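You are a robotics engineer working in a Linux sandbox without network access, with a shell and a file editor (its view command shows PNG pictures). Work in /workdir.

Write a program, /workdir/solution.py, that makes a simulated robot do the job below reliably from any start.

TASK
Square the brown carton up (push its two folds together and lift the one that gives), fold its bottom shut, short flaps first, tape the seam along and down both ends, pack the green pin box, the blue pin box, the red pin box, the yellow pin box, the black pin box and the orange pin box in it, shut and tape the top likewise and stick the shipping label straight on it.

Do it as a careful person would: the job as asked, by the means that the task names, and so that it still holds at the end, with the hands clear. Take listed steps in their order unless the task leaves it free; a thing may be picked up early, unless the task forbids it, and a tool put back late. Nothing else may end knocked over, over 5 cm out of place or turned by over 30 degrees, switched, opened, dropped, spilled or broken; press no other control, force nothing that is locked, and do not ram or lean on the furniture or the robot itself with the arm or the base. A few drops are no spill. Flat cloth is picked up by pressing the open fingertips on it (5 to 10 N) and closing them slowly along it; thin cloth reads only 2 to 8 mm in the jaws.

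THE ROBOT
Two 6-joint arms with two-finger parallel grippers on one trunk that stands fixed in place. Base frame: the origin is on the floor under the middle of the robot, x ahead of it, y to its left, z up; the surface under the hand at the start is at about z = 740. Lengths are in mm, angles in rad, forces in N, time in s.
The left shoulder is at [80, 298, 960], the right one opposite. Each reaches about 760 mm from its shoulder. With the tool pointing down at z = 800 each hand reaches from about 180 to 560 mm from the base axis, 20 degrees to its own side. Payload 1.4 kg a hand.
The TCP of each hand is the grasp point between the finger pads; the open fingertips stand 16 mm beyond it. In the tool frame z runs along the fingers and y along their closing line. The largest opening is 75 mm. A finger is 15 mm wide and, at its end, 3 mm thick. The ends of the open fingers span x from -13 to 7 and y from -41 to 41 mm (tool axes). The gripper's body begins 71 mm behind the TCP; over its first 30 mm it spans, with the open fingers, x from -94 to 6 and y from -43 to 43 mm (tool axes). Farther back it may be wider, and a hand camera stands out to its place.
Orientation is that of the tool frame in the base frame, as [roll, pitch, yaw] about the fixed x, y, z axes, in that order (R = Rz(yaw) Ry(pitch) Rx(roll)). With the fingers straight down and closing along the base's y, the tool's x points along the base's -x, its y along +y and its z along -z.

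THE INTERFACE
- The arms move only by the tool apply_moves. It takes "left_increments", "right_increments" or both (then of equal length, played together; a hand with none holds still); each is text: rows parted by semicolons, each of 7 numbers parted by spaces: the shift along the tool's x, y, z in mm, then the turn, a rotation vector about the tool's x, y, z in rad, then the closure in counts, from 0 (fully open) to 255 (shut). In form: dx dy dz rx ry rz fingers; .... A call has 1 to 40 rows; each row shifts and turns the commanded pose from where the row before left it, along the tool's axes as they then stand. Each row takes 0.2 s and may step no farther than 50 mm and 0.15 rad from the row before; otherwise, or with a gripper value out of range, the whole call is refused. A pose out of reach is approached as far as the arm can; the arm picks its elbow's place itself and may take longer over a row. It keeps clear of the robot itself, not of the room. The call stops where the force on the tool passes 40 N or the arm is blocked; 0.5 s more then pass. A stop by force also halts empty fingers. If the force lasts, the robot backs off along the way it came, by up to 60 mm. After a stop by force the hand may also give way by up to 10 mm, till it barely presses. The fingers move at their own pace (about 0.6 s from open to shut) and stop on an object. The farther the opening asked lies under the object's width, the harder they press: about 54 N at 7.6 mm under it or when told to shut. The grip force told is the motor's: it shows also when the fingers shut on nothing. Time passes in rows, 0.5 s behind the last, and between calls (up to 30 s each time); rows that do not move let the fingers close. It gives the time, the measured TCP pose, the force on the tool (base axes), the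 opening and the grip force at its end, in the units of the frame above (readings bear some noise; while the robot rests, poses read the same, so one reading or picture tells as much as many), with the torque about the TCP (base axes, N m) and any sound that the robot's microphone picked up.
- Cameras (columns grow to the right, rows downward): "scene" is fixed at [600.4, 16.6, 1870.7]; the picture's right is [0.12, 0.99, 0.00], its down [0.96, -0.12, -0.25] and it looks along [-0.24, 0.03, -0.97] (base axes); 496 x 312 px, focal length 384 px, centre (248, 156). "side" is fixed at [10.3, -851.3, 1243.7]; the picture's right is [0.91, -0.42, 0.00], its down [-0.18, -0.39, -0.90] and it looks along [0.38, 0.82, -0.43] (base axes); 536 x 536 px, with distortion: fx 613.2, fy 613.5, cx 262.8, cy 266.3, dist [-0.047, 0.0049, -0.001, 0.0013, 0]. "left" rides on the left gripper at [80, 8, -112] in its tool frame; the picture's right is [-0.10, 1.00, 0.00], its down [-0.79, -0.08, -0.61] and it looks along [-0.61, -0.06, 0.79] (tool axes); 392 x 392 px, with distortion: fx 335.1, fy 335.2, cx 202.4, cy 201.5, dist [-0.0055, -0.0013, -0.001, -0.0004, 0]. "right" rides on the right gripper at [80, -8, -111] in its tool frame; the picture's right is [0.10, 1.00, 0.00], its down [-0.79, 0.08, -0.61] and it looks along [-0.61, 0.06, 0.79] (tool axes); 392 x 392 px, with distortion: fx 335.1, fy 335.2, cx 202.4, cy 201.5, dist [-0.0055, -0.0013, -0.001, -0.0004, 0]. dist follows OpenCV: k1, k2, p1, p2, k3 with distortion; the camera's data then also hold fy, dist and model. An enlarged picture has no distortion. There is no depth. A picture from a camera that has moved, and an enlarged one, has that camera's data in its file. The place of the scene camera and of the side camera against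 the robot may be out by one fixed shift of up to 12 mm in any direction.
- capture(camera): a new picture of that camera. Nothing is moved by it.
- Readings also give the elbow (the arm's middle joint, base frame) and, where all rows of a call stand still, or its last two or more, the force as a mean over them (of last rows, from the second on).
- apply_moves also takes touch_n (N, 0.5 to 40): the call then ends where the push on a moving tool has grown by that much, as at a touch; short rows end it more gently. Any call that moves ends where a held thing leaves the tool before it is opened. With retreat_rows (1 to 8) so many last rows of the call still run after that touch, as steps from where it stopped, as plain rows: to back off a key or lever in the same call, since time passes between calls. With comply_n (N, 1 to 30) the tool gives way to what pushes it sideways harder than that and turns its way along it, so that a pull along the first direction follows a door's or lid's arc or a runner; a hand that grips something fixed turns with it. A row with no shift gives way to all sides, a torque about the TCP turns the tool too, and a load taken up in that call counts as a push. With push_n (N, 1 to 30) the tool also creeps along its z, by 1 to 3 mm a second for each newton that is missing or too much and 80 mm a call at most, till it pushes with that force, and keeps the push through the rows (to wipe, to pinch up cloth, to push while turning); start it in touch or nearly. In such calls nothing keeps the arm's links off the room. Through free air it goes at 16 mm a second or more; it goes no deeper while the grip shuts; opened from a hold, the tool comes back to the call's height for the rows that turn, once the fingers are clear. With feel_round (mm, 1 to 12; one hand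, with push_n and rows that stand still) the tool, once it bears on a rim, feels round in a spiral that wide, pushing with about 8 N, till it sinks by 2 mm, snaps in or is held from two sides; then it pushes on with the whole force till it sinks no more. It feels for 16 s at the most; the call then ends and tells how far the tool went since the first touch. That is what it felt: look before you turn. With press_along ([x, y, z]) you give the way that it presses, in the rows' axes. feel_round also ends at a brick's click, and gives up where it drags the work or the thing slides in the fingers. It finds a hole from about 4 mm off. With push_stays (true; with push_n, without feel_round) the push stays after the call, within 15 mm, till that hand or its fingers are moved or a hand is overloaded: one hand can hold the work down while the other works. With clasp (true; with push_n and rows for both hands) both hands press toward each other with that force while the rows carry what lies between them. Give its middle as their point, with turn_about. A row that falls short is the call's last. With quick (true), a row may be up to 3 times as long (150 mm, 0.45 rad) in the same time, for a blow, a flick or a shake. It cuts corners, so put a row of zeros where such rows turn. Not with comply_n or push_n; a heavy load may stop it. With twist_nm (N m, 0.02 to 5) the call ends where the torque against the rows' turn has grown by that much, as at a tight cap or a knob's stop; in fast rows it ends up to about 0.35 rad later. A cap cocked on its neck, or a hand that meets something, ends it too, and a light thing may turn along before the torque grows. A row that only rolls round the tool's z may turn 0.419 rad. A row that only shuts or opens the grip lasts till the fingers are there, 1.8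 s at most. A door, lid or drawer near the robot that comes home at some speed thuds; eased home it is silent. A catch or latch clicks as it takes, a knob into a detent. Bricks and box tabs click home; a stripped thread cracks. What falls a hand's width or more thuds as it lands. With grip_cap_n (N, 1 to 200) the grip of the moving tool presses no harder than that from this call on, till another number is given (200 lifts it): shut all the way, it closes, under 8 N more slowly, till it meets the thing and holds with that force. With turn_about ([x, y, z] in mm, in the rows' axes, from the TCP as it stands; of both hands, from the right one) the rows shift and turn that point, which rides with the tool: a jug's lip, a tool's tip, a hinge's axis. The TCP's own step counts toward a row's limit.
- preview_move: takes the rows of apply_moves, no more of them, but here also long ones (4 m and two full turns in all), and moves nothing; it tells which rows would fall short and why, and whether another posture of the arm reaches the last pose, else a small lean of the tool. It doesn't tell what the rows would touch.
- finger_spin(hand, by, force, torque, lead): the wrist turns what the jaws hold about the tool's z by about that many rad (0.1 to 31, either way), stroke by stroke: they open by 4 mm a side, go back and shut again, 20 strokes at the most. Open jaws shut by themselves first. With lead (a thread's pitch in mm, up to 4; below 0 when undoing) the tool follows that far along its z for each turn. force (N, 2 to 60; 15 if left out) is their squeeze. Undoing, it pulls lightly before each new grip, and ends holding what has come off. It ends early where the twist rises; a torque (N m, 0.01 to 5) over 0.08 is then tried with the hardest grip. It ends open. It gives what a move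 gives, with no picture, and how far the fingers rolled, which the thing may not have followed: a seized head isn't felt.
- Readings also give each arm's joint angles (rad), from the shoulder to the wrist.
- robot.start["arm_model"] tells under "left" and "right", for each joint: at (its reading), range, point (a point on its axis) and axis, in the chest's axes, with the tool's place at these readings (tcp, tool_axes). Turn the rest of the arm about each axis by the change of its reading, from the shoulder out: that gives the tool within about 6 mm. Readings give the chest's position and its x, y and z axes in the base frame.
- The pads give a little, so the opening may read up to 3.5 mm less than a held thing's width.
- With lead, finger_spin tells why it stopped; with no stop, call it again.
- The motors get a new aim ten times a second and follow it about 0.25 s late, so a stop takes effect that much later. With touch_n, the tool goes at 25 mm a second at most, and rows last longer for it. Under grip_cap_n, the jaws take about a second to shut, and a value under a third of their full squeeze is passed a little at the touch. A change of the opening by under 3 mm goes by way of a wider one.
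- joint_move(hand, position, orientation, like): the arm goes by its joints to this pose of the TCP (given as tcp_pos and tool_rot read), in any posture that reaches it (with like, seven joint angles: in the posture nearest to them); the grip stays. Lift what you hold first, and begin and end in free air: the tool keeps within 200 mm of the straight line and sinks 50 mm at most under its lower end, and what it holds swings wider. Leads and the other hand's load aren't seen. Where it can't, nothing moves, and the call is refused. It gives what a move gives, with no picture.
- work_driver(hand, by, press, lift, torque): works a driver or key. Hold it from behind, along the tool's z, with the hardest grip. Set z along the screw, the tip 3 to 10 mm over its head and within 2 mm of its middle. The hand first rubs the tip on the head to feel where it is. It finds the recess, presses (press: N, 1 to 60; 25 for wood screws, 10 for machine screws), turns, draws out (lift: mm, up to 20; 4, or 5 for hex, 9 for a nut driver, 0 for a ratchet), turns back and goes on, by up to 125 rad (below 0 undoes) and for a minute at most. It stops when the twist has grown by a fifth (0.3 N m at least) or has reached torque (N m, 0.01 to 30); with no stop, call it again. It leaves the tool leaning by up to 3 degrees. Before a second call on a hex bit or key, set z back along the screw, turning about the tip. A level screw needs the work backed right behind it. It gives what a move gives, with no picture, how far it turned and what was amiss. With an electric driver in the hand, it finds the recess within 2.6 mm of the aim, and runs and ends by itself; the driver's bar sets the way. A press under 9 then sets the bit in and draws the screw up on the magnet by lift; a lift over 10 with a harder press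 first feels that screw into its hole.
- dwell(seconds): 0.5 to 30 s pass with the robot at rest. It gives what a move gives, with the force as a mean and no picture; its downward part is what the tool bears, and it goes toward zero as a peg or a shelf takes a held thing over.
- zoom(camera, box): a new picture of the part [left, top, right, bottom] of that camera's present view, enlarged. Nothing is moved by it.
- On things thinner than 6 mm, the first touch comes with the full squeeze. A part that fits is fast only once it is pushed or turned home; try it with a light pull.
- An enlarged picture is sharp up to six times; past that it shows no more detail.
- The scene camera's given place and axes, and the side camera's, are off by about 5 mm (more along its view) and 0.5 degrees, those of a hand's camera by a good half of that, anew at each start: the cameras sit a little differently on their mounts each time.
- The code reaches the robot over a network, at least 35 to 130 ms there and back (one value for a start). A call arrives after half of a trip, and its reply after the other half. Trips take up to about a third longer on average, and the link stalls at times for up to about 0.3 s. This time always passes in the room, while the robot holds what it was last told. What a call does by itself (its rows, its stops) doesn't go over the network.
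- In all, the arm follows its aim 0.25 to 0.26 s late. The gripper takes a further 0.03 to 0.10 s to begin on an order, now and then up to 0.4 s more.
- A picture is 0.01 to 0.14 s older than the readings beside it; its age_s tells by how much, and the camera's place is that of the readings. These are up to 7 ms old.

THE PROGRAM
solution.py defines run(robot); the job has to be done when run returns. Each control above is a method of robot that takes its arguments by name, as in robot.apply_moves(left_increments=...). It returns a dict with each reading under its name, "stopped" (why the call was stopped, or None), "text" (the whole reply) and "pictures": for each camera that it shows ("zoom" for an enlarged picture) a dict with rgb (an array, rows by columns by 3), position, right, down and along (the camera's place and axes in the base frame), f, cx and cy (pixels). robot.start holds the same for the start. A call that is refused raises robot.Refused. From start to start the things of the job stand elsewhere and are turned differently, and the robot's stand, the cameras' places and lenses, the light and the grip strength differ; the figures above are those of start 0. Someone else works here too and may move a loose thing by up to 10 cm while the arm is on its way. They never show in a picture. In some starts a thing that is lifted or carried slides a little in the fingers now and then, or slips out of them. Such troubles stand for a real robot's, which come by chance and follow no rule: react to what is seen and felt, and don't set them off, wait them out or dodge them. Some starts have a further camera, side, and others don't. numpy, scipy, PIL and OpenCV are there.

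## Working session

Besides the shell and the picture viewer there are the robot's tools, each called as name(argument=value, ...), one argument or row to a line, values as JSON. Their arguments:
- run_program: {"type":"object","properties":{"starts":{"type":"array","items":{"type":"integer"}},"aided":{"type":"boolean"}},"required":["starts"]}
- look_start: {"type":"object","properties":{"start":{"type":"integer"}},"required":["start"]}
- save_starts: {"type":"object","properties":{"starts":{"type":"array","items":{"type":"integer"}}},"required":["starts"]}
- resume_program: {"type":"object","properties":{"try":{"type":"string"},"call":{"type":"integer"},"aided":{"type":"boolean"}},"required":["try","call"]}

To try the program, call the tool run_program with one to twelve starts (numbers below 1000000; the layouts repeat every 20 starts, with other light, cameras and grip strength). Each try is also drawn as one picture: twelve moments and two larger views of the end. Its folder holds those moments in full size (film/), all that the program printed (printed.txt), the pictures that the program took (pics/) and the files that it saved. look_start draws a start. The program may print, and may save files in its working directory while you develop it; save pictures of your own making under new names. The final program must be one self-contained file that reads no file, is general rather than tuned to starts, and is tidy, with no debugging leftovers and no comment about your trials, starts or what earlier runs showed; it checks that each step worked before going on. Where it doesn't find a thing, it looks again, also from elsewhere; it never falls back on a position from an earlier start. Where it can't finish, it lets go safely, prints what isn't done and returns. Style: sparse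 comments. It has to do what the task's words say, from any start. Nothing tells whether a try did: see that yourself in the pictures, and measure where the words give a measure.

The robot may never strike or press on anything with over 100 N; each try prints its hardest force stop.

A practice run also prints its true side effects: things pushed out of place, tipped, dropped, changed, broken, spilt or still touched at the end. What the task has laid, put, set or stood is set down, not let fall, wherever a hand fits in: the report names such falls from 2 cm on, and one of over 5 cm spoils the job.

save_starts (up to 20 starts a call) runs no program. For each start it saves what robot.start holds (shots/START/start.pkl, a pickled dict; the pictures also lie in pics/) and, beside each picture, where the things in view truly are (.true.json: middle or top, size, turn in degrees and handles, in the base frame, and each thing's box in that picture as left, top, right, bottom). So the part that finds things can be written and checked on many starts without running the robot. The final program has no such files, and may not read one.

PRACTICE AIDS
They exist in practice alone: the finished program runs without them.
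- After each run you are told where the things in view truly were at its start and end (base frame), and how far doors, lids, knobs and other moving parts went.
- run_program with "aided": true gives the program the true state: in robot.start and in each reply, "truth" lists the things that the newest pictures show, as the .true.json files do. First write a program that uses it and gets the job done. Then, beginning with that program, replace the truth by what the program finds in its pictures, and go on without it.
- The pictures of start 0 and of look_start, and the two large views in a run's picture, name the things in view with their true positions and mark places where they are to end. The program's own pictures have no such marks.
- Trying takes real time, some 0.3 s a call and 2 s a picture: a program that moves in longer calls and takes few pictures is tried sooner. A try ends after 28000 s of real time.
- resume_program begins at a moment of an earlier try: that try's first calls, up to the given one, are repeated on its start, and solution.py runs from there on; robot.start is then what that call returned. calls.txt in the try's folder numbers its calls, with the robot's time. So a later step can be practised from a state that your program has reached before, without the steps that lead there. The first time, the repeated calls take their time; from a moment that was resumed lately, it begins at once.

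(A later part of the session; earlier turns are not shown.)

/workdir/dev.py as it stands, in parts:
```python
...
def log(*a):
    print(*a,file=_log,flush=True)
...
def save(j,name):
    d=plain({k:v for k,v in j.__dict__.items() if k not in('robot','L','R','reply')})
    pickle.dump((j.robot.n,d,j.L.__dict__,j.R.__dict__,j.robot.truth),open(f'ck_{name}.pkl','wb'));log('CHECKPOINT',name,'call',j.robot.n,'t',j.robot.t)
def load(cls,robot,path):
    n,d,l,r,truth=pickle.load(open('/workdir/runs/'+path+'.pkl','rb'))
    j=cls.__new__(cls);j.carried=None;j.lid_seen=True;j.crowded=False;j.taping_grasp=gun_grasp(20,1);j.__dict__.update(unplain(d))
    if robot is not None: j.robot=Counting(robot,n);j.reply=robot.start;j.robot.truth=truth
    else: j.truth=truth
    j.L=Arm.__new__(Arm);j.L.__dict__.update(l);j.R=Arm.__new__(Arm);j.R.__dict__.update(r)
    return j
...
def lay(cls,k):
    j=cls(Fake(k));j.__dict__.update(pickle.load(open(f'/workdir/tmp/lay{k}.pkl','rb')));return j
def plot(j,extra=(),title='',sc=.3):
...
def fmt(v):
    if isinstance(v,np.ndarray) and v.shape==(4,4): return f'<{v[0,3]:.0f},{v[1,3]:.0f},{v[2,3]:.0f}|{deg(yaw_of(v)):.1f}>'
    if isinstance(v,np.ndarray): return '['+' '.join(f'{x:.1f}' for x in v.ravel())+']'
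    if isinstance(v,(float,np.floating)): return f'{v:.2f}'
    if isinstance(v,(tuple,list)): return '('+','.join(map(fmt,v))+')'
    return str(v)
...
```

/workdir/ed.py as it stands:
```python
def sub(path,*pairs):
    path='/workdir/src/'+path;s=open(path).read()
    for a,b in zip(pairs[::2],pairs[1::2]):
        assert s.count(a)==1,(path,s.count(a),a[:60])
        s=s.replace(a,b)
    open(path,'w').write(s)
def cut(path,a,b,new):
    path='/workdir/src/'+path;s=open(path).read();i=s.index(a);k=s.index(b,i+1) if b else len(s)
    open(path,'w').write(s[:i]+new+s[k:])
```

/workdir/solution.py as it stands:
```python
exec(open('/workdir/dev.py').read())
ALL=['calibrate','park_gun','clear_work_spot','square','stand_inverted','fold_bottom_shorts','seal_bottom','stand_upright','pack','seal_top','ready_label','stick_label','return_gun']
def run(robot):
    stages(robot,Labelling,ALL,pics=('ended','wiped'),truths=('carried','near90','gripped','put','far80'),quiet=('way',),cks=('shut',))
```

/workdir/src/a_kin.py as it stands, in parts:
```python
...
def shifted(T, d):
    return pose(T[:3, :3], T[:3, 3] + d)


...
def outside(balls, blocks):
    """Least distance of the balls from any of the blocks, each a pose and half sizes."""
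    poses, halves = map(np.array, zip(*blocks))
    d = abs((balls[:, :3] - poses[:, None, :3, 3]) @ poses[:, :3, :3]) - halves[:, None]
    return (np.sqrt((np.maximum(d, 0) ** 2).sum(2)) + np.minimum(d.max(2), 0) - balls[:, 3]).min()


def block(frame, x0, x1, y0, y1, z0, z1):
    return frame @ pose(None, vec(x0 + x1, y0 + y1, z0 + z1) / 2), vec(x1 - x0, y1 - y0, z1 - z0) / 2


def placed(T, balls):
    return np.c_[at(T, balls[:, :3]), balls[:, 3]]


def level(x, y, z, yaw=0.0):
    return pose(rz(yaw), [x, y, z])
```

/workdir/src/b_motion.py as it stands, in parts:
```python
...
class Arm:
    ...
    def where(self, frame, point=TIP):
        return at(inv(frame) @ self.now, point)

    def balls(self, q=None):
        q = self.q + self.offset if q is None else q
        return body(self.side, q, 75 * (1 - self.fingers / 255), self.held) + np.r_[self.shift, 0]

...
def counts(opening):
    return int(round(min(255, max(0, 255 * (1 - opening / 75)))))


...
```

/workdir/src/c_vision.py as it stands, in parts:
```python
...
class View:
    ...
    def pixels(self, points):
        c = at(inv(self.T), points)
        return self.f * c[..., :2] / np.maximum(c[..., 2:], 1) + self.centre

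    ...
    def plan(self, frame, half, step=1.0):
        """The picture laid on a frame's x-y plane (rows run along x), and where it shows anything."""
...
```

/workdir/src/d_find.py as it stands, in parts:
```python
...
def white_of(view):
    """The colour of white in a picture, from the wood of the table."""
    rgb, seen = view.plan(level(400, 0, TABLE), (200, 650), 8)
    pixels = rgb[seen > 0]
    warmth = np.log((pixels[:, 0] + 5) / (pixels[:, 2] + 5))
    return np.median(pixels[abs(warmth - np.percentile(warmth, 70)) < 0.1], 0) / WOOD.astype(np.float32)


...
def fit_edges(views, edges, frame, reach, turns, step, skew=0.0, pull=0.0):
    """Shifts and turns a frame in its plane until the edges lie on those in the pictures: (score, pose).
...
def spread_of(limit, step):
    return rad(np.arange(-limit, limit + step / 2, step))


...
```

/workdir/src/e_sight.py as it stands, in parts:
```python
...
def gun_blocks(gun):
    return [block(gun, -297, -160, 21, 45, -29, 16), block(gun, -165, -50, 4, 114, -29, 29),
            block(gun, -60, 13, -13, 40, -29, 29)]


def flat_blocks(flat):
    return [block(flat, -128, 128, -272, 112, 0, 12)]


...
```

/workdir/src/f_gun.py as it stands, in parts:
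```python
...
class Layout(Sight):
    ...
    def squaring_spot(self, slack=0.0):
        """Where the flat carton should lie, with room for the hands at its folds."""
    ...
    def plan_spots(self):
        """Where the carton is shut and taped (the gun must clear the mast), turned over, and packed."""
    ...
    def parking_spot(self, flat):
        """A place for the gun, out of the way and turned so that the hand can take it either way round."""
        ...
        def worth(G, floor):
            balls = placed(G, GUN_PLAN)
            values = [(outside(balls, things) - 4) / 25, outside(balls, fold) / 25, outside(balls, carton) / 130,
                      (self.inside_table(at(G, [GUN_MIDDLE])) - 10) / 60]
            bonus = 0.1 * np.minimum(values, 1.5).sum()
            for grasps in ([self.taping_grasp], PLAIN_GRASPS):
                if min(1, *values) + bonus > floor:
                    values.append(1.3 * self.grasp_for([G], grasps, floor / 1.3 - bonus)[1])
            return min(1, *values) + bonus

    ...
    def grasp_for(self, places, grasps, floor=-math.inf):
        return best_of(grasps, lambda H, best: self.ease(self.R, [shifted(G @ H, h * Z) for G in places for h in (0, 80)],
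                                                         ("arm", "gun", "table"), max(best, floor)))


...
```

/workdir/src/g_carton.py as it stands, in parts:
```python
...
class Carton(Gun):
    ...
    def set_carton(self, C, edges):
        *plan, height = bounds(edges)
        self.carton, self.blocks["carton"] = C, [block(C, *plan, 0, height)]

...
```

View /workdir/tmp/m.png

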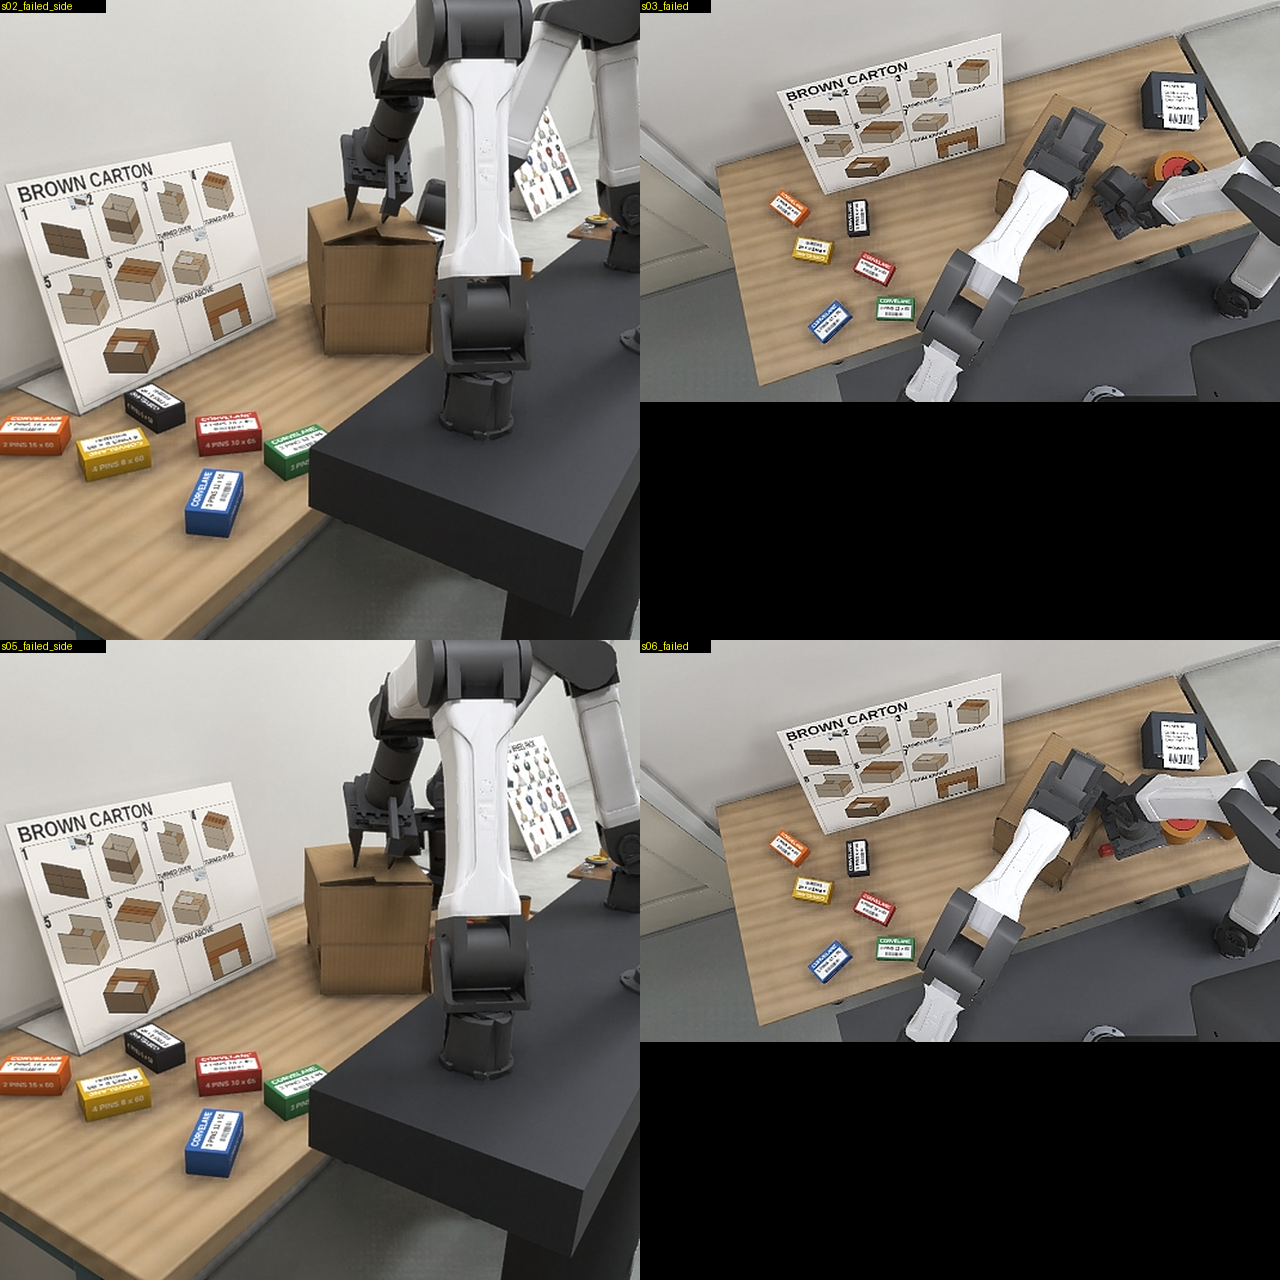

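```bash
cd /workdir; cat dry.py | head -80; cat > tmp/pk.py <<'EOF'
exec(open('dev.py').read())
ims=[]
for k in map(int,sys.argv[1:]):
    j=lay(Labelling,k);j.plan_spots();F=j.squaring_spot(6);t0=time.time();G=j.parking_spot(F);t0=time.time()-t0
    j.R.fingers=counts(50)
    e0=j.grasp_for([G],[j.taping_grasp])[1];p0=j.grasp_for([G],PLAIN_GRASPS)[1]
    im=plot(j,[(gun_blocks(G),(255,0,0)),([block(j.work_spot,-83,83,-113,113,0,180)],(0,150,0)),(flat_blocks(F),(0,0,255))],str(k),.25)
    j.set_carton(j.work_spot,INVERTED_SHUT)
    e1=j.grasp_for([G],[j.taping_grasp])[1]
    room=min(outside(j.R.balls(j.R.ik(shifted(G@j.taping_grasp,h*Z))),j.blocks['carton']) for h in (0,80))
    print(k,fmt(G),fmt(e0),fmt(p0),'with carton',fmt(e1),'room',fmt(room),'gun-carton',fmt(outside(placed(G,GUN_PLAN),j.blocks['carton'])),fmt(t0));ims.append(im)
W,H=ims[0].size;o=Image.new('RGB',(4*W,H*((len(ims)+3)//4)),'white')
for i,m in enumerate(ims): o.paste(m,(W*(i%4),H*(i//4)))
o.save('tmp/m.png')
EOF
python3 tmp/pk.py $(seq 0 19)
```

```text
# kinematic dry run: reports least joint margin and clearance per stage
exec(open('/workdir/dev.py').read())
import re
def dry(cls):
    class Dry(cls):
        def play(s,plans,**k):
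            f=sys._getframe()
            while f.f_code.co_name in('play','move','travel','hold','grip','park','roll','succeeds'): f=f.f_back
            s.tag=f'{f.f_code.co_name}:{f.f_lineno}'
            for i in range(len(next(iter(plans.values())))):
                for a,p in plans.items():
                    a.cmd=p[i];q,m=ik(a.side,p[i]);bc=a.balls(q);s.rec(a.name[0]+':own',a.own_room(q)-3);s.rec(a.name[0]+':cmast',outside(bc[4:],[MAST])+8,'/%d'%(4+np.argmin([outside(b[None],[MAST]) for b in bc[4:]])) if outside(bc[4:],[MAST])<0 else '');a.q=q-a.give(q-a.give(q));a.read=fk(a.side,a.q);s.rec('m'+a.name[0],m,'/j%d'%(np.minimum(q-Q_LOW,Q_HIGH-q).argmin()+1) if m>min(np.minimum(q-Q_LOW,Q_HIGH-q))-1e-6 else '/far')
                s.rows+=1
                if s.rows%2==0:
                    A,B=s.L.balls(),s.R.balls();D=np.linalg.norm(A[:,None,:3]-B[:,:3],axis=2)-A[:,3:]-B[:,3];s.rec('arms',D.min(),'/%d,%d'%np.unravel_index(D.argmin(),D.shape))
                    for a in plans:
                        b=a.balls()
                        for n,bs in {**s.blocks}.items():
                            bb=b[4:] if n not in('carton','table','gun')+tuple(COLOURS) else np.vstack([b[4:19],b[20:22],b[[24,27]]])
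                            s.rec(a.name[0]+':'+n,outside(bb,bs))
            s.rows+=3
            for a in plans: a.gap=75*(1-a.fingers/255)
        def rec(s,k,v,x=''):
            if v<s.least.get(k,(1e9,))[0]: s.least[k]=(v,s.tag+x)
        def note(s,tag,*a,**k):
            if tag in('clasped','drawing'): s.blocks.pop('carton',0)
            if tag in s.show: s.out.append(f'{tag}'+re.sub(r'np.float64|(?<=\.\d\d)\d+| ','',str(a)))
        def settle(s,*a,**k): s.rows+=4
        def holds(s,*a): return True
        def gave_way(s,*a): return True
        def locate(s,*e,busy=None,least=0): s.skew=rad(15) if s.stagename=="stand_inverted" else 0;s.set_carton(s.carton,e[0]);s.park(*[a for a in(s.L,s.R) if a is not busy]);return e[0]
        def clasping(s,*a): return True
        def lies_at(s,*a): return True
        def hand_view(s,*a): return s.scene
        def scene_view(s,*a): return s.scene
        def look_for_box(s,n,c=0):
            s.park(s.L)
            if n not in s.boxes: s.set_box(n,level(*s.on_table(-60,480),770))
        def look_for_flat(s,r): s.park(s.L,s.R);s.blocks['carton']=flat_blocks(s.carton)
        def lid_shift(s,*a): return np.eye(4)
        def look_for_gun(s): s.park(s.R)
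        def stage(s,name,*a):
            s.stagename=name;s.least={};s.tag='';s.out=[];s.rows=0;t0=time.time()
            try: getattr(s,name)(*a)
            except Failed as e: print('gave up',name,e);s.withdraw(s.R,s.L)
            bad=[f'{k}={v:.2f}@{t}' if k in('ml','mr') else f'{k}={v:.0f}@{t}' for k,(v,t) in s.least.items() if v<{'ml':.06,'mr':.06,'arms':35}.get(k,3) and not(name in('fold_bottom_shorts','seal_bottom','seal_top','pack') and k.endswith(':carton'))]
            if bad or s.out: print('  ',name,f'{s.rows/5:.0f}s cpu{time.time()-t0:.0f}',*bad,*s.out)
    return Dry
def start(cls,k,show=()):
    j=lay(dry(cls),k);j.show=show;j.packed=[];j.lid_seen=True;j.crowded=False;j.carried=None;j.reply={"text":""}
    for a in(j.L,j.R): a.q=PARK.copy();a.cmd=a.read=a.last=fk(a.side,PARK);a.lost=False
    return j
gun_stays=lambda *a:True
find_boxes=lambda *a:{}
fit_edges=lambda v,e,f,*a:(1,f)
_need=need
CHAOS=[0];_rng=np.random.default_rng(1)
def need(c,t):
    if _rng.random()<CHAOS[0]*(1 if t else .08): raise Failed('chaos '+str(t))
find_label=lambda *a:None
0 <678,-344,769|55.0> 1.00 1.00 with carton 1.00 room 211.28 gun-carton 176.32 0.82
1 <545,-603,769|-85.0> 1.00 1.00 with carton 1.00 room 117.04 gun-carton 145.29 0.76
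2 <343,-443,769|35.0> 1.00 0.70 with carton 1.00 room 193.93 gun-carton 131.01 0.92
3 <490,-592,769|-95.0> 1.00 1.00 with carton 1.00 room 108.44 gun-carton 137.66 0.92
4 <338,-478,769|35.0> 1.00 0.78 with carton 1.00 room 198.05 gun-carton 162.92 1.05
5 <489,-589,769|-95.0> 1.00 1.00 with carton 1.00 room 105.54 gun-carton 134.76 1.16
6 <447,-718,769|-95.0> 0.76 1.00 with carton 0.76 room 160.30 gun-carton 202.09 1.06
7 <439,-658,769|-105.0> 1.00 0.99 with carton 1.00 room 154.73 gun-carton 198.16 0.90
8 <604,-580,769|-75.0> 0.73 1.00 with carton 0.73 room 106.97 gun-carton 134.90 0.81
9 <566,-311,769|75.0> 1.00 1.00 with carton 1.00 room 155.15 gun-carton 112.38 1.22
10 <331,-521,769|35.0> 1.00 0.54 with carton 1.00 room 219.55 gun-carton 221.37 1.02
11 <546,-652,769|-85.0> 0.85 1.00 with carton 0.85 room 142.39 gun-carton 183.86 1.01
12 <624,-249,769|75.0> 0.60 0.73 with carton 0.60 room 183.00 gun-carton 109.80 1.16
13 <332,-530,769|-65.0> 0.76 1.00 with carton 0.76 room 32.69 gun-carton 106.71 1.07
14 <454,-638,769|-95.0> 0.90 1.00 with carton 0.90 room 116.60 gun-carton 139.68 1.18
15 <397,-503,769|35.0> 1.00 1.00 with carton 1.00 room 222.26 gun-carton 192.72 1.09
16 <449,-399,769|55.0> 1.00 1.00 with carton 1.00 room 235.04 gun-carton 146.06 0.89
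17 <512,-336,769|45.0> 1.00 1.00 with carton 1.00 room 188.16 gun-carton 106.93 0.75
18 <552,-657,769|-85.0> 0.82 1.00 with carton 0.82 room 143.30 gun-carton 191.60 0.94
19 <589,-566,769|-75.0> 0.82 1.00 with carton 0.82 room 87.32 gun-carton 115.25 0.92
```

View /workdir/tmp/m.png

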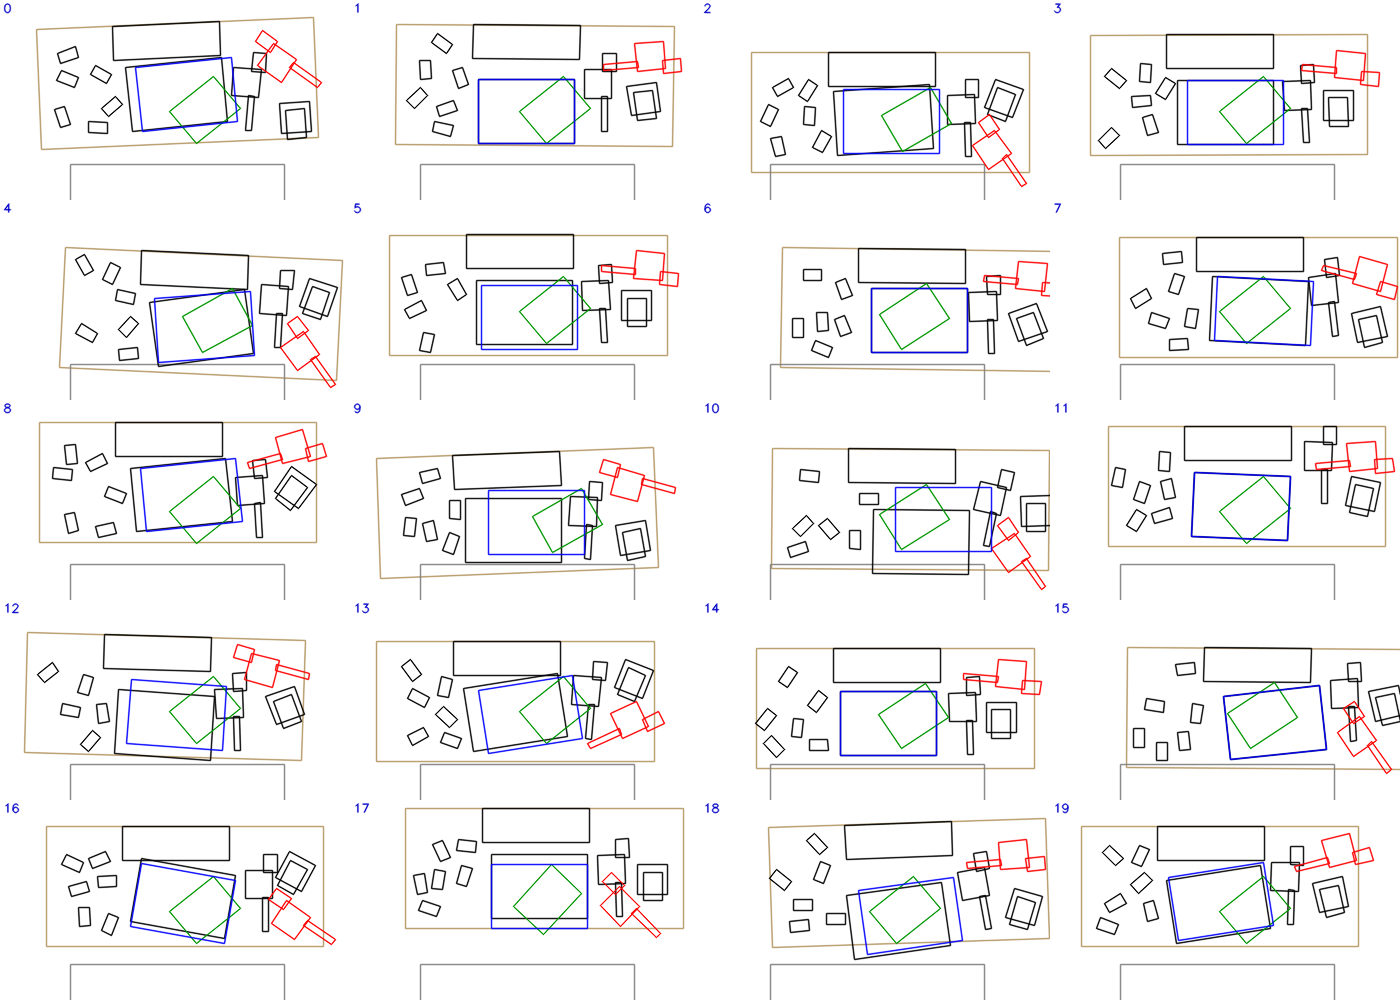

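```bash
cd /workdir; cat > tmp/e.py <<'EOF'
from ed import *
sub('f_gun.py','''            bonus = 0.1 * np.minimum(values, 1.5).sum()
''','''            bonus = 0.1 * np.minimum(values, 1.5).sum()
            if min(1, *values) + bonus > floor:
                values.append(outside(self.R.balls(self.R.ik(G @ self.taping_grasp)), carton) / 80)
''')
EOF
python3 tmp/e.py; sed -i "s/j=lay(Labelling,k);/j=lay(Labelling,k) if k<20 else load(Labelling,None,f'062_start{k}\/ck_calibrate');/" tmp/pk.py; python3 tmp/pk.py 13 53 73 19
```

```text
13 <400,-361,769|45.0> 0.89 1.00 with carton 0.89 room 202.54 gun-carton 100.42 1.04
53 <453,-308,769|45.0> 0.96 1.00 with carton 0.96 room 130.61 gun-carton 50.33 1.16
73 <449,-303,769|45.0> 0.85 1.00 with carton 0.85 room 128.49 gun-carton 48.70 1.11
19 <589,-566,769|-75.0> 0.82 1.00 with carton 0.82 room 87.32 gun-carton 115.25 0.83
```

View /workdir/tmp/m.png

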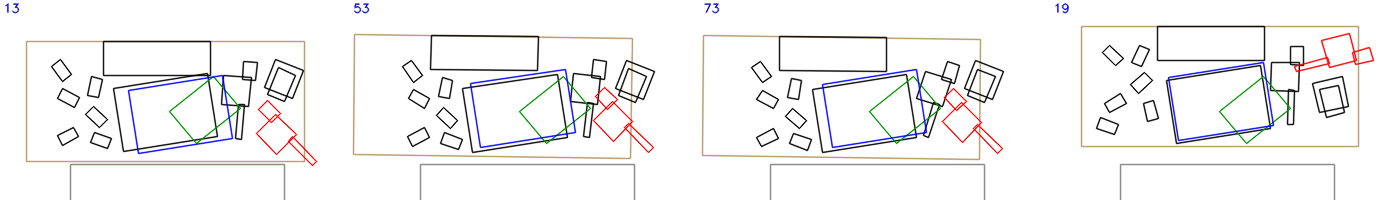

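```bash
cd /workdir; cat > tmp/lf.py <<'EOF'
exec(open('dev.py').read())
import glob
for f in sorted(glob.glob('runs/0[56]*/ck_calibrate.pkl'),key=lambda f:int(f.split('start')[1].split('/')[0])%20):
    k=int(f.split('start')[1].split('/')[0]);j=load(Labelling,None,f[5:-4]);l=pickle.load(open(f'tmp/lay{k%20}.pkl','rb'))['leaflet']
    d=inv(l)@j.leaflet
    print(k%20,f[5:16],fmt(j.leaflet),fmt(d),'label',fmt(at(inv(j.leaflet),j.label[:3,3])[:2]),'gun',fmt(at(inv(j.leaflet),j.gun[:3,3])[:2]),'<<<' if abs(d[1,3])>12 else '')
EOF
python3 tmp/lf.py; ls tmp/*.py | tr '\n' ' '; ls *.py | tr '\n' ' '
```

```text
0 052_start0/ <588,41,740|2.7> <-0,0,0|0.1> label [-289.1 -501.3] gun [-15.1 -381.8] 
0 060_start0/ <588,40,740|2.6> <-1,0,0|-0.0> label [-286.7 -502.0] gun [-12.5 -380.6] 
0 059_start40 <590,43,740|2.8> <2,3,0|0.2> label [-285.9 -497.4] gun [-13.9 -380.4] 
0 050_start0/ <588,40,740|2.7> <-0,-0,0|0.1> label [-287.8 -498.7] gun [-14.4 -380.3] 
0 062_start60 <590,41,740|2.8> <2,1,0|0.2> label [-287.6 -499.2] gun [-13.9 -378.6] 
0 058_start20 <590,42,740|2.7> <2,1,0|0.1> label [-287.8 -499.6] gun [-15.2 -380.8] 
0 053_start0/ <588,40,740|2.7> <-1,0,0|0.1> label [-288.3 -500.1] gun [-13.5 -380.0] 
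0 057_start0/ <588,40,740|2.7> <-1,-1,0|0.1> label [-289.0 -500.8] gun [-14.3 -380.2] 
0 056_start0/ <588,41,740|2.6> <-1,0,0|0.0> label [-287.5 -501.6] gun [-13.5 -381.7] 
0 054_start0/ <588,41,740|2.6> <-1,0,0|0.0> label [-287.6 -500.6] gun [-12.9 -379.8] 
1 057_start1/ <584,3,740|-0.7> <1,-2,0|-0.2> label [-182.1 -474.5] gun [9.4 -348.6] 
1 060_start1/ <583,3,740|-0.7> <0,-2,0|-0.2> label [-181.5 -473.4] gun [9.4 -347.8] 
1 058_start21 <582,5,740|-0.7> <-1,-1,0|-0.2> label [-177.0 -478.1] gun [14.8 -346.4] 
1 054_start1/ <583,4,740|-0.6> <0,-1,0|-0.1> label [-181.9 -474.0] gun [9.3 -348.2] 
1 062_start61 <582,5,740|-0.7> <-1,0,0|-0.2> label [-177.2 -473.5] gun [14.3 -343.1] 
1 050_start1/ <582,5,740|-0.7> <-0,0,0|-0.2> label [-179.2 -473.2] gun [6.3 -353.0] 
1 053_start1/ <583,4,740|-0.7> <-0,-1,0|-0.2> label [-178.7 -471.2] gun [7.0 -352.0] 
2 050_start2/ <482,-13,740|-2.2> <7,5,0|-2.2> label [-63.3 -485.7] gun [10.0 -368.2] 
2 062_start62 <482,-12,740|-2.3> <7,6,0|-2.3> label [-64.1 -483.1] gun [13.7 -359.5] 
2 057_start2/ <482,-13,740|-2.2> <7,5,0|-2.2> label [-60.5 -481.1] gun [9.7 -371.5] 
2 059_start42 <482,-12,740|-2.1> <7,6,0|-2.1> label [-66.0 -483.7] gun [12.2 -359.7] 
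2 058_start22 <480,-15,740|-2.1> <5,3,0|-2.1> label [-65.8 -484.6] gun [11.9 -361.5] 
2 053_start2/ <482,-14,740|-2.3> <7,4,0|-2.3> label [-64.1 -486.9] gun [6.7 -374.1] 
3 062_start63 <544,26,740|-0.1> <-1,-3,0|-0.1> label [-175.5 -470.9] gun [1.2 -360.3] 
3 058_start23 <544,29,740|0.1> <-1,0,0|0.1> label [-175.1 -468.9] gun [2.3 -357.1] 
3 060_start3/ <545,29,740|0.1> <0,1,0|0.1> label [-173.4 -472.6] gun [2.6 -363.0] 
4 062_start44 <470,-64,740|-2.8> <-1,1,0|-0.1> label [-38.5 -495.9] gun [74.2 -386.7] 
4 053_start4/ <470,-65,740|-2.7> <-1,0,0|-0.0> label [-40.3 -492.6] gun [71.8 -384.8] 
4 050_start4/ <470,-65,740|-2.8> <-1,0,0|-0.1> label [-39.4 -493.4] gun [72.6 -385.6] 
4 059_start44 <470,-64,740|-2.8> <-1,1,0|-0.1> label [-38.4 -494.7] gun [74.2 -385.9] 
4 058_start24 <471,-64,740|-2.7> <0,1,0|0.0> label [-40.1 -491.6] gun [72.5 -384.0] 
4 056_start4/ <470,-65,740|-2.7> <-1,-0,0|0.0> label [-40.5 -491.8] gun [71.9 -384.3] 
4 057_start4/ <471,-65,740|-2.7> <-0,0,0|0.0> label [-41.6 -492.8] gun [70.8 -385.1] 
5 062_start65 <542,29,740|-0.0> <-2,-2,0|-0.0> label [-175.5 -470.3] gun [1.5 -359.8] 
5 058_start25 <542,31,740|0.0> <-3,-1,0|0.0> label [-176.2 -470.9] gun [1.7 -359.8] 
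6 059_start46 <487,-138,740|-0.8> <-1,-1,0|-0.2> label [-176.6 -475.6] gun [18.4 -342.9] 
6 058_start26 <486,-138,740|-0.7> <-1,-1,0|-0.1> label [-176.0 -473.8] gun [20.2 -339.6] 
6 052_start6/ <487,-136,740|-0.8> <-0,1,0|-0.1> label [-176.0 -476.3] gun [20.0 -341.2] 
7 050_start7/ <547,-92,740|0.5> <12,-3,0|0.5> label [4.6 -620.4] gun [27.8 -338.3] 
7 057_start7/ <547,-92,740|0.6> <12,-3,0|0.6> label [-263.4 -474.7] gun [27.6 -337.5] 
7 053_start7/ <546,-91,740|0.4> <11,-3,0|0.4> label [-261.9 -475.7] gun [28.6 -337.5] 
7 052_start7/ <546,-92,740|0.4> <11,-3,0|0.4> label [-261.9 -476.4] gun [28.7 -338.1] 
7 062_start67 <549,-90,740|0.5> <14,-1,0|0.5> label [-262.9 -474.0] gun [27.1 -337.7] 
7 058_start27 <549,-91,740|0.4> <14,-2,0|0.4> label [-264.4 -481.0] gun [26.8 -342.2] 
8 058_start28 <593,23,740|2.3> <-2,-10,0|2.3> label [-166.9 -465.5] gun [-42.0 -360.3] 
8 060_start8/ <594,23,740|2.3> <-1,-10,0|2.3> label [-167.3 -468.0] gun [-43.2 -364.8] 
9 054_start9/ <471,78,740|3.0> <-1,-1,0|0.9> label [-256.0 -490.9] gun [-12.7 -365.9] 
9 052_start9/ <471,78,740|2.9> <-0,-1,0|0.8> label [-255.4 -492.1] gun [-12.3 -366.4] 
9 058_start29 <473,77,740|2.5> <2,-2,0|0.4> label [-250.3 -493.6] gun [-8.2 -365.9] 
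9 050_start9/ <472,78,740|2.9> <0,-1,0|0.8> label [-255.3 -492.2] gun [-11.8 -366.6] 
9 053_start9/ <471,78,740|2.9> <-1,-1,0|0.8> label [-254.5 -491.5] gun [-11.5 -366.1] 
9 056_start9/ <471,78,740|2.9> <-0,-1,0|0.8> label [-255.4 -492.3] gun [-11.9 -366.7] 
10 053_start10 <485,-103,740|-0.7> <-2,-5,0|-0.2> label [-129.2 -531.9] gun [39.3 -427.7] 
10 050_start10 <486,-100,740|-0.6> <-1,-2,0|-0.0> label [-131.3 -533.6] gun [37.6 -430.3] 
10 058_start30 <487,-98,740|-0.7> <-0,-0,0|-0.2> label [-130.3 -534.7] gun [37.4 -432.4] 
10 054_start10 <486,-99,740|-0.8> <-1,-1,0|-0.2> label [-130.1 -536.6] gun [38.3 -432.5] 
10 059_start50 <487,-97,740|-0.6> <0,1,0|-0.1> label [-129.8 -534.5] gun [38.6 -431.3] 
10 057_start10 <486,-100,740|-0.7> <-1,-2,0|-0.2> label [-130.1 -535.1] gun [38.8 -431.1] 
11 059_start51 <587,-28,740|0.1> <7,15,0|0.1> label [-171.4 -506.7] gun [107.6 -388.9] <<<
11 058_start31 <587,-29,740|0.0> <7,15,0|0.0> label [-172.0 -506.3] gun [108.1 -384.0] <<<
12 053_start12 <540,83,740|-1.7> <-0,-0,0|-0.2> label [-150.2 -528.2] gun [-13.3 -346.2] 
12 050_start12 <541,82,740|-1.5> <0,-0,0|0.0> label [-152.0 -527.6] gun [-14.4 -346.0] 
13 059_start53 <540,173,740|-0.6> <20,91,0|-0.6> label [-56.8 -594.0] gun [29.3 -474.2] <<<
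13 062_start73 <535,178,740|-0.7> <15,95,0|-0.7> label [-52.3 -593.6] gun [19.3 -491.1] <<<
13 062_start53 <539,173,740|-0.7> <19,91,0|-0.7> label [-55.3 -593.9] gun [30.5 -474.0] <<<
14 059_start54 <498,-32,740|-0.2> <8,5,0|-0.2> label [-170.9 -469.5] gun [-2.6 -377.2] 
15 053_start15 <492,-121,740|-0.2> <1,-1,0|0.2> label [-108.4 -526.3] gun [63.5 -402.7] 
15 057_start15 <491,-120,740|-0.3> <-0,-0,0|0.1> label [-107.6 -526.4] gun [63.8 -403.3] 
15 050_start15 <492,-120,740|-0.3> <1,-0,0|0.1> label [-107.6 -527.4] gun [64.3 -404.5] 
15 059_start55 <491,-118,740|-0.5> <-1,2,0|-0.1> label [-108.1 -526.4] gun [63.6 -403.0] 
15 056_start15 <492,-119,740|-0.4> <0,1,0|0.1> label [-108.8 -529.7] gun [63.4 -405.4] 
15 062_start55 <491,-117,740|-0.5> <-0,3,0|-0.1> label [-107.3 -527.2] gun [63.9 -403.8] 
16 053_start16 <579,15,740|1.9> <-1,10,0|1.9> label [-88.3 -465.9] gun [-21.8 -340.0] 
16 062_start56 <579,14,740|1.8> <-1,10,0|1.8> label [-88.8 -466.5] gun [-23.6 -340.8] 
16 054_start16 <578,16,740|1.9> <-2,12,0|1.9> label [-87.4 -465.5] gun [-20.8 -340.0] 
16 056_start16 <579,15,740|1.9> <-1,11,0|1.9> label [-87.6 -466.4] gun [-21.0 -340.1] 
16 059_start56 <578,15,740|1.8> <-2,11,0|1.8> label [-88.2 -465.5] gun [-23.6 -341.2] 
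16 052_start16 <578,16,740|1.9> <-2,11,0|1.9> label [-87.5 -466.4] gun [-21.0 -340.2] 
17 050_start17 <652,-32,740|0.2> <0,-0,0|0.1> label [-179.8 -468.4] gun [-2.3 -359.5] 
17 053_start17 <651,-33,740|0.2> <-0,-0,0|0.1> label [-178.3 -468.6] gun [-1.0 -359.7] 
17 057_start17 <650,-32,740|0.3> <-1,0,0|0.2> label [-179.1 -467.3] gun [-1.8 -358.7] 
17 056_start17 <651,-32,740|-0.0> <-0,0,0|-0.1> label [-176.6 -469.2] gun [0.1 -359.8] 
18 053_start18 <590,-87,740|1.8> <-1,1,0|-0.2> label [-239.3 -485.9] gun [-1.0 -337.9] 
19 059_start59 <570,63,740|-2.5> <-10,-3,0|-2.5> label [-145.5 -486.8] gun [46.7 -359.5] 
19 062_start59 <569,64,740|-2.7> <-11,-2,0|-2.7> label [-141.4 -485.8] gun [49.6 -358.2] 
tmp/built.py tmp/e.py tmp/lf.py tmp/pk.py tmp/rep.py tmp/sp.py tmp/t.py tmp/t1.py tmp/t2.py tmp/tum.py tmp/tum2.py tmp/v.py build.py dev.py dev0.py dry.py ed.py mont.py solution.py stub_all.py t_17.py t_ba.py t_ba2.py t_blk.py t_body.py t_body2.py t_body3.py t_body4.py t_body5.py t_br.py t_cal.py t_cam.py t_d.py t_find.py t_fit.py t_g.py t_h3.py t_kin.py t_l.py t_lay.py t_lay2.py t_lay20.py t_loc.py t_loc2.py t_loc3.py t_mast.py t_nf.py t_p.py t_pin.py t_q.py t_reach.py t_reach2.py t_reach3.py t_reach4.py t_sv.py t_tum.py t_views.py t_w.py t_ws.py t_x.py 
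```

```bash
cd /workdir; grep -n "self.leaflet\|on_table" src/*.py | cut -c1-190; cat > tmp/tb.py <<'EOF'
exec(open('dev.py').read())
import glob
ims=[]
for k in range(20):
    f=[f for f in sorted(glob.glob('runs/0[56]*/ck_calibrate.pkl')) if int(f.split('start')[1].split('/')[0])%20==k][-1]
    j=load(Labelling,None,f[5:-4])
    E=[(-345,100,y,y,0) for y in (-560,560)]+[(-345,-345,-560,560,0)]
    t0=time.time();s,T=fit_edges([j.scene],E,j.leaflet@level(0,-40,0),150,spread_of(1,1),4.0)
    rgb,seen=j.scene.plan(j.leaflet@level(-120,0,0),(200,800),5);rgb=rgb/white_of(j.scene)
    w=np.where(abs(np.log((rgb[...,0]+.02)/(rgb[...,2]+.02))-.47)<.25,1,-1)*seen
    c=(np.convolve(w.sum(0),np.ones(225),'same').argmax()-160)*5
    print(k,fmt(s),fmt(inv(j.leaflet)@T),c,fmt(time.time()-t0))
    im=j.scene.rgb.copy();cv2.polylines(im,[j.scene.pixels(at(j.leaflet,[[-345,c-560,0],[-345,c+560,0],[130,c+560,0],[130,c-560,0]])).astype(np.int32)],True,(0,0,255),1);ims.append(cv2.resize(im,(350,220),interpolation=cv2.INTER_AREA))
Image.fromarray(np.vstack([np.hstack(ims[i:i+4]) for i in range(0,20,4)])).save('tmp/m.png')
EOF
python3 tmp/tb.py
```

```text
src/e_sight.py:25:        self.leaflet = self.gun = self.gun_home = self.label = self.carton = self.carried = None
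src/e_sight.py:96:        self.leaflet = find_leaflet(points, views[1:2])
src/e_sight.py:97:        self.blocks["leaflet"] = [block(self.leaflet @ pose(ry(LEAFLET_LEAN)), -2, 70, -214, 214, 0, 310),
src/e_sight.py:98:                                  block(self.leaflet, 0, 136, -214, 214, 0, 60)]
src/e_sight.py:99:        self.blocks["wall"] = [block(self.leaflet, 130, 300, -1000, 1000, -100, 1000)]
src/e_sight.py:102:                for name, (_, box) in find_boxes(view, self.on_table(-130, 350), (260, 260)).items():
src/e_sight.py:104:        self.set_gun(self.seek("tape gun", find_gun, self.on_table(-130, -350), (230, 200), views[4:2:-1]))
src/e_sight.py:105:        self.set_label(self.seek("label", find_label, self.on_table(-160, -490), (230, 180), views[4:2:-1]))
src/e_sight.py:106:        self.carton = find_flat(views[2:3], level(*self.on_table(-190, 40), TABLE), 130)[1]
src/e_sight.py:118:    def on_table(self, x, y):
src/e_sight.py:120:        return at(self.leaflet, [x, y, 0])[:2]
src/f_gun.py:26:        x, y, _ = at(inv(self.leaflet), points).T
src/f_gun.py:51:        foot = self.leaflet[0, 3]
src/f_gun.py:80:        options = [level(*self.on_table(x, y), TABLE + 29, rad(yaw)) @ pose(None, -GUN_MIDDLE)
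src/i_pack.py:48:        view.free &= view.shows([block(self.leaflet, -332, 125, -300, 508, -1, 0)])
src/i_pack.py:66:        places = [vec(*self.on_table(-130, y), TABLE + 30) for y in (350, 80)]
src/i_pack.py:168:        spots = [self.on_table(x, y) for y in range(480, 200, -35) for x in range(-290, 60, 35)]
0 0.35 <5,-85,0|-1.0> -75 0.07
1 0.44 <10,-35,0|0.2> -80 0.03
2 0.32 <49,-81,0|1.0> -55 0.02
3 0.46 <-6,-49,0|0.1> -50 0.03
4 0.39 <47,-35,0|1.0> -35 0.02
5 0.42 <-5,-48,0|0.1> -45 0.02
6 0.39 <4,-34,0|1.0> -35 0.02
7 0.50 <-5,-30,0|-1.0> -30 0.05
8 0.31 <-0,-64,0|-1.0> -25 0.04
9 0.39 <59,-73,0|-1.0> -75 0.05
10 0.38 <6,-79,0|1.0> -80 0.02
11 0.44 <7,-70,0|0.1> -30 0.03
12 0.43 <2,-67,0|1.0> -50 0.03
13 0.46 <6,-131,0|1.0> -135 0.03
14 0.40 <-17,-85,0|0.4> -65 0.02
15 0.43 <2,-81,0|1.0> -60 0.02
16 0.42 <-99,-30,0|-1.0> -25 0.03
17 0.33 <-5,-72,0|-0.2> -30 0.03
18 0.36 <3,-49,0|-1.0> -45 0.02
19 0.30 <27,-39,0|1.0> -30 0.02
```

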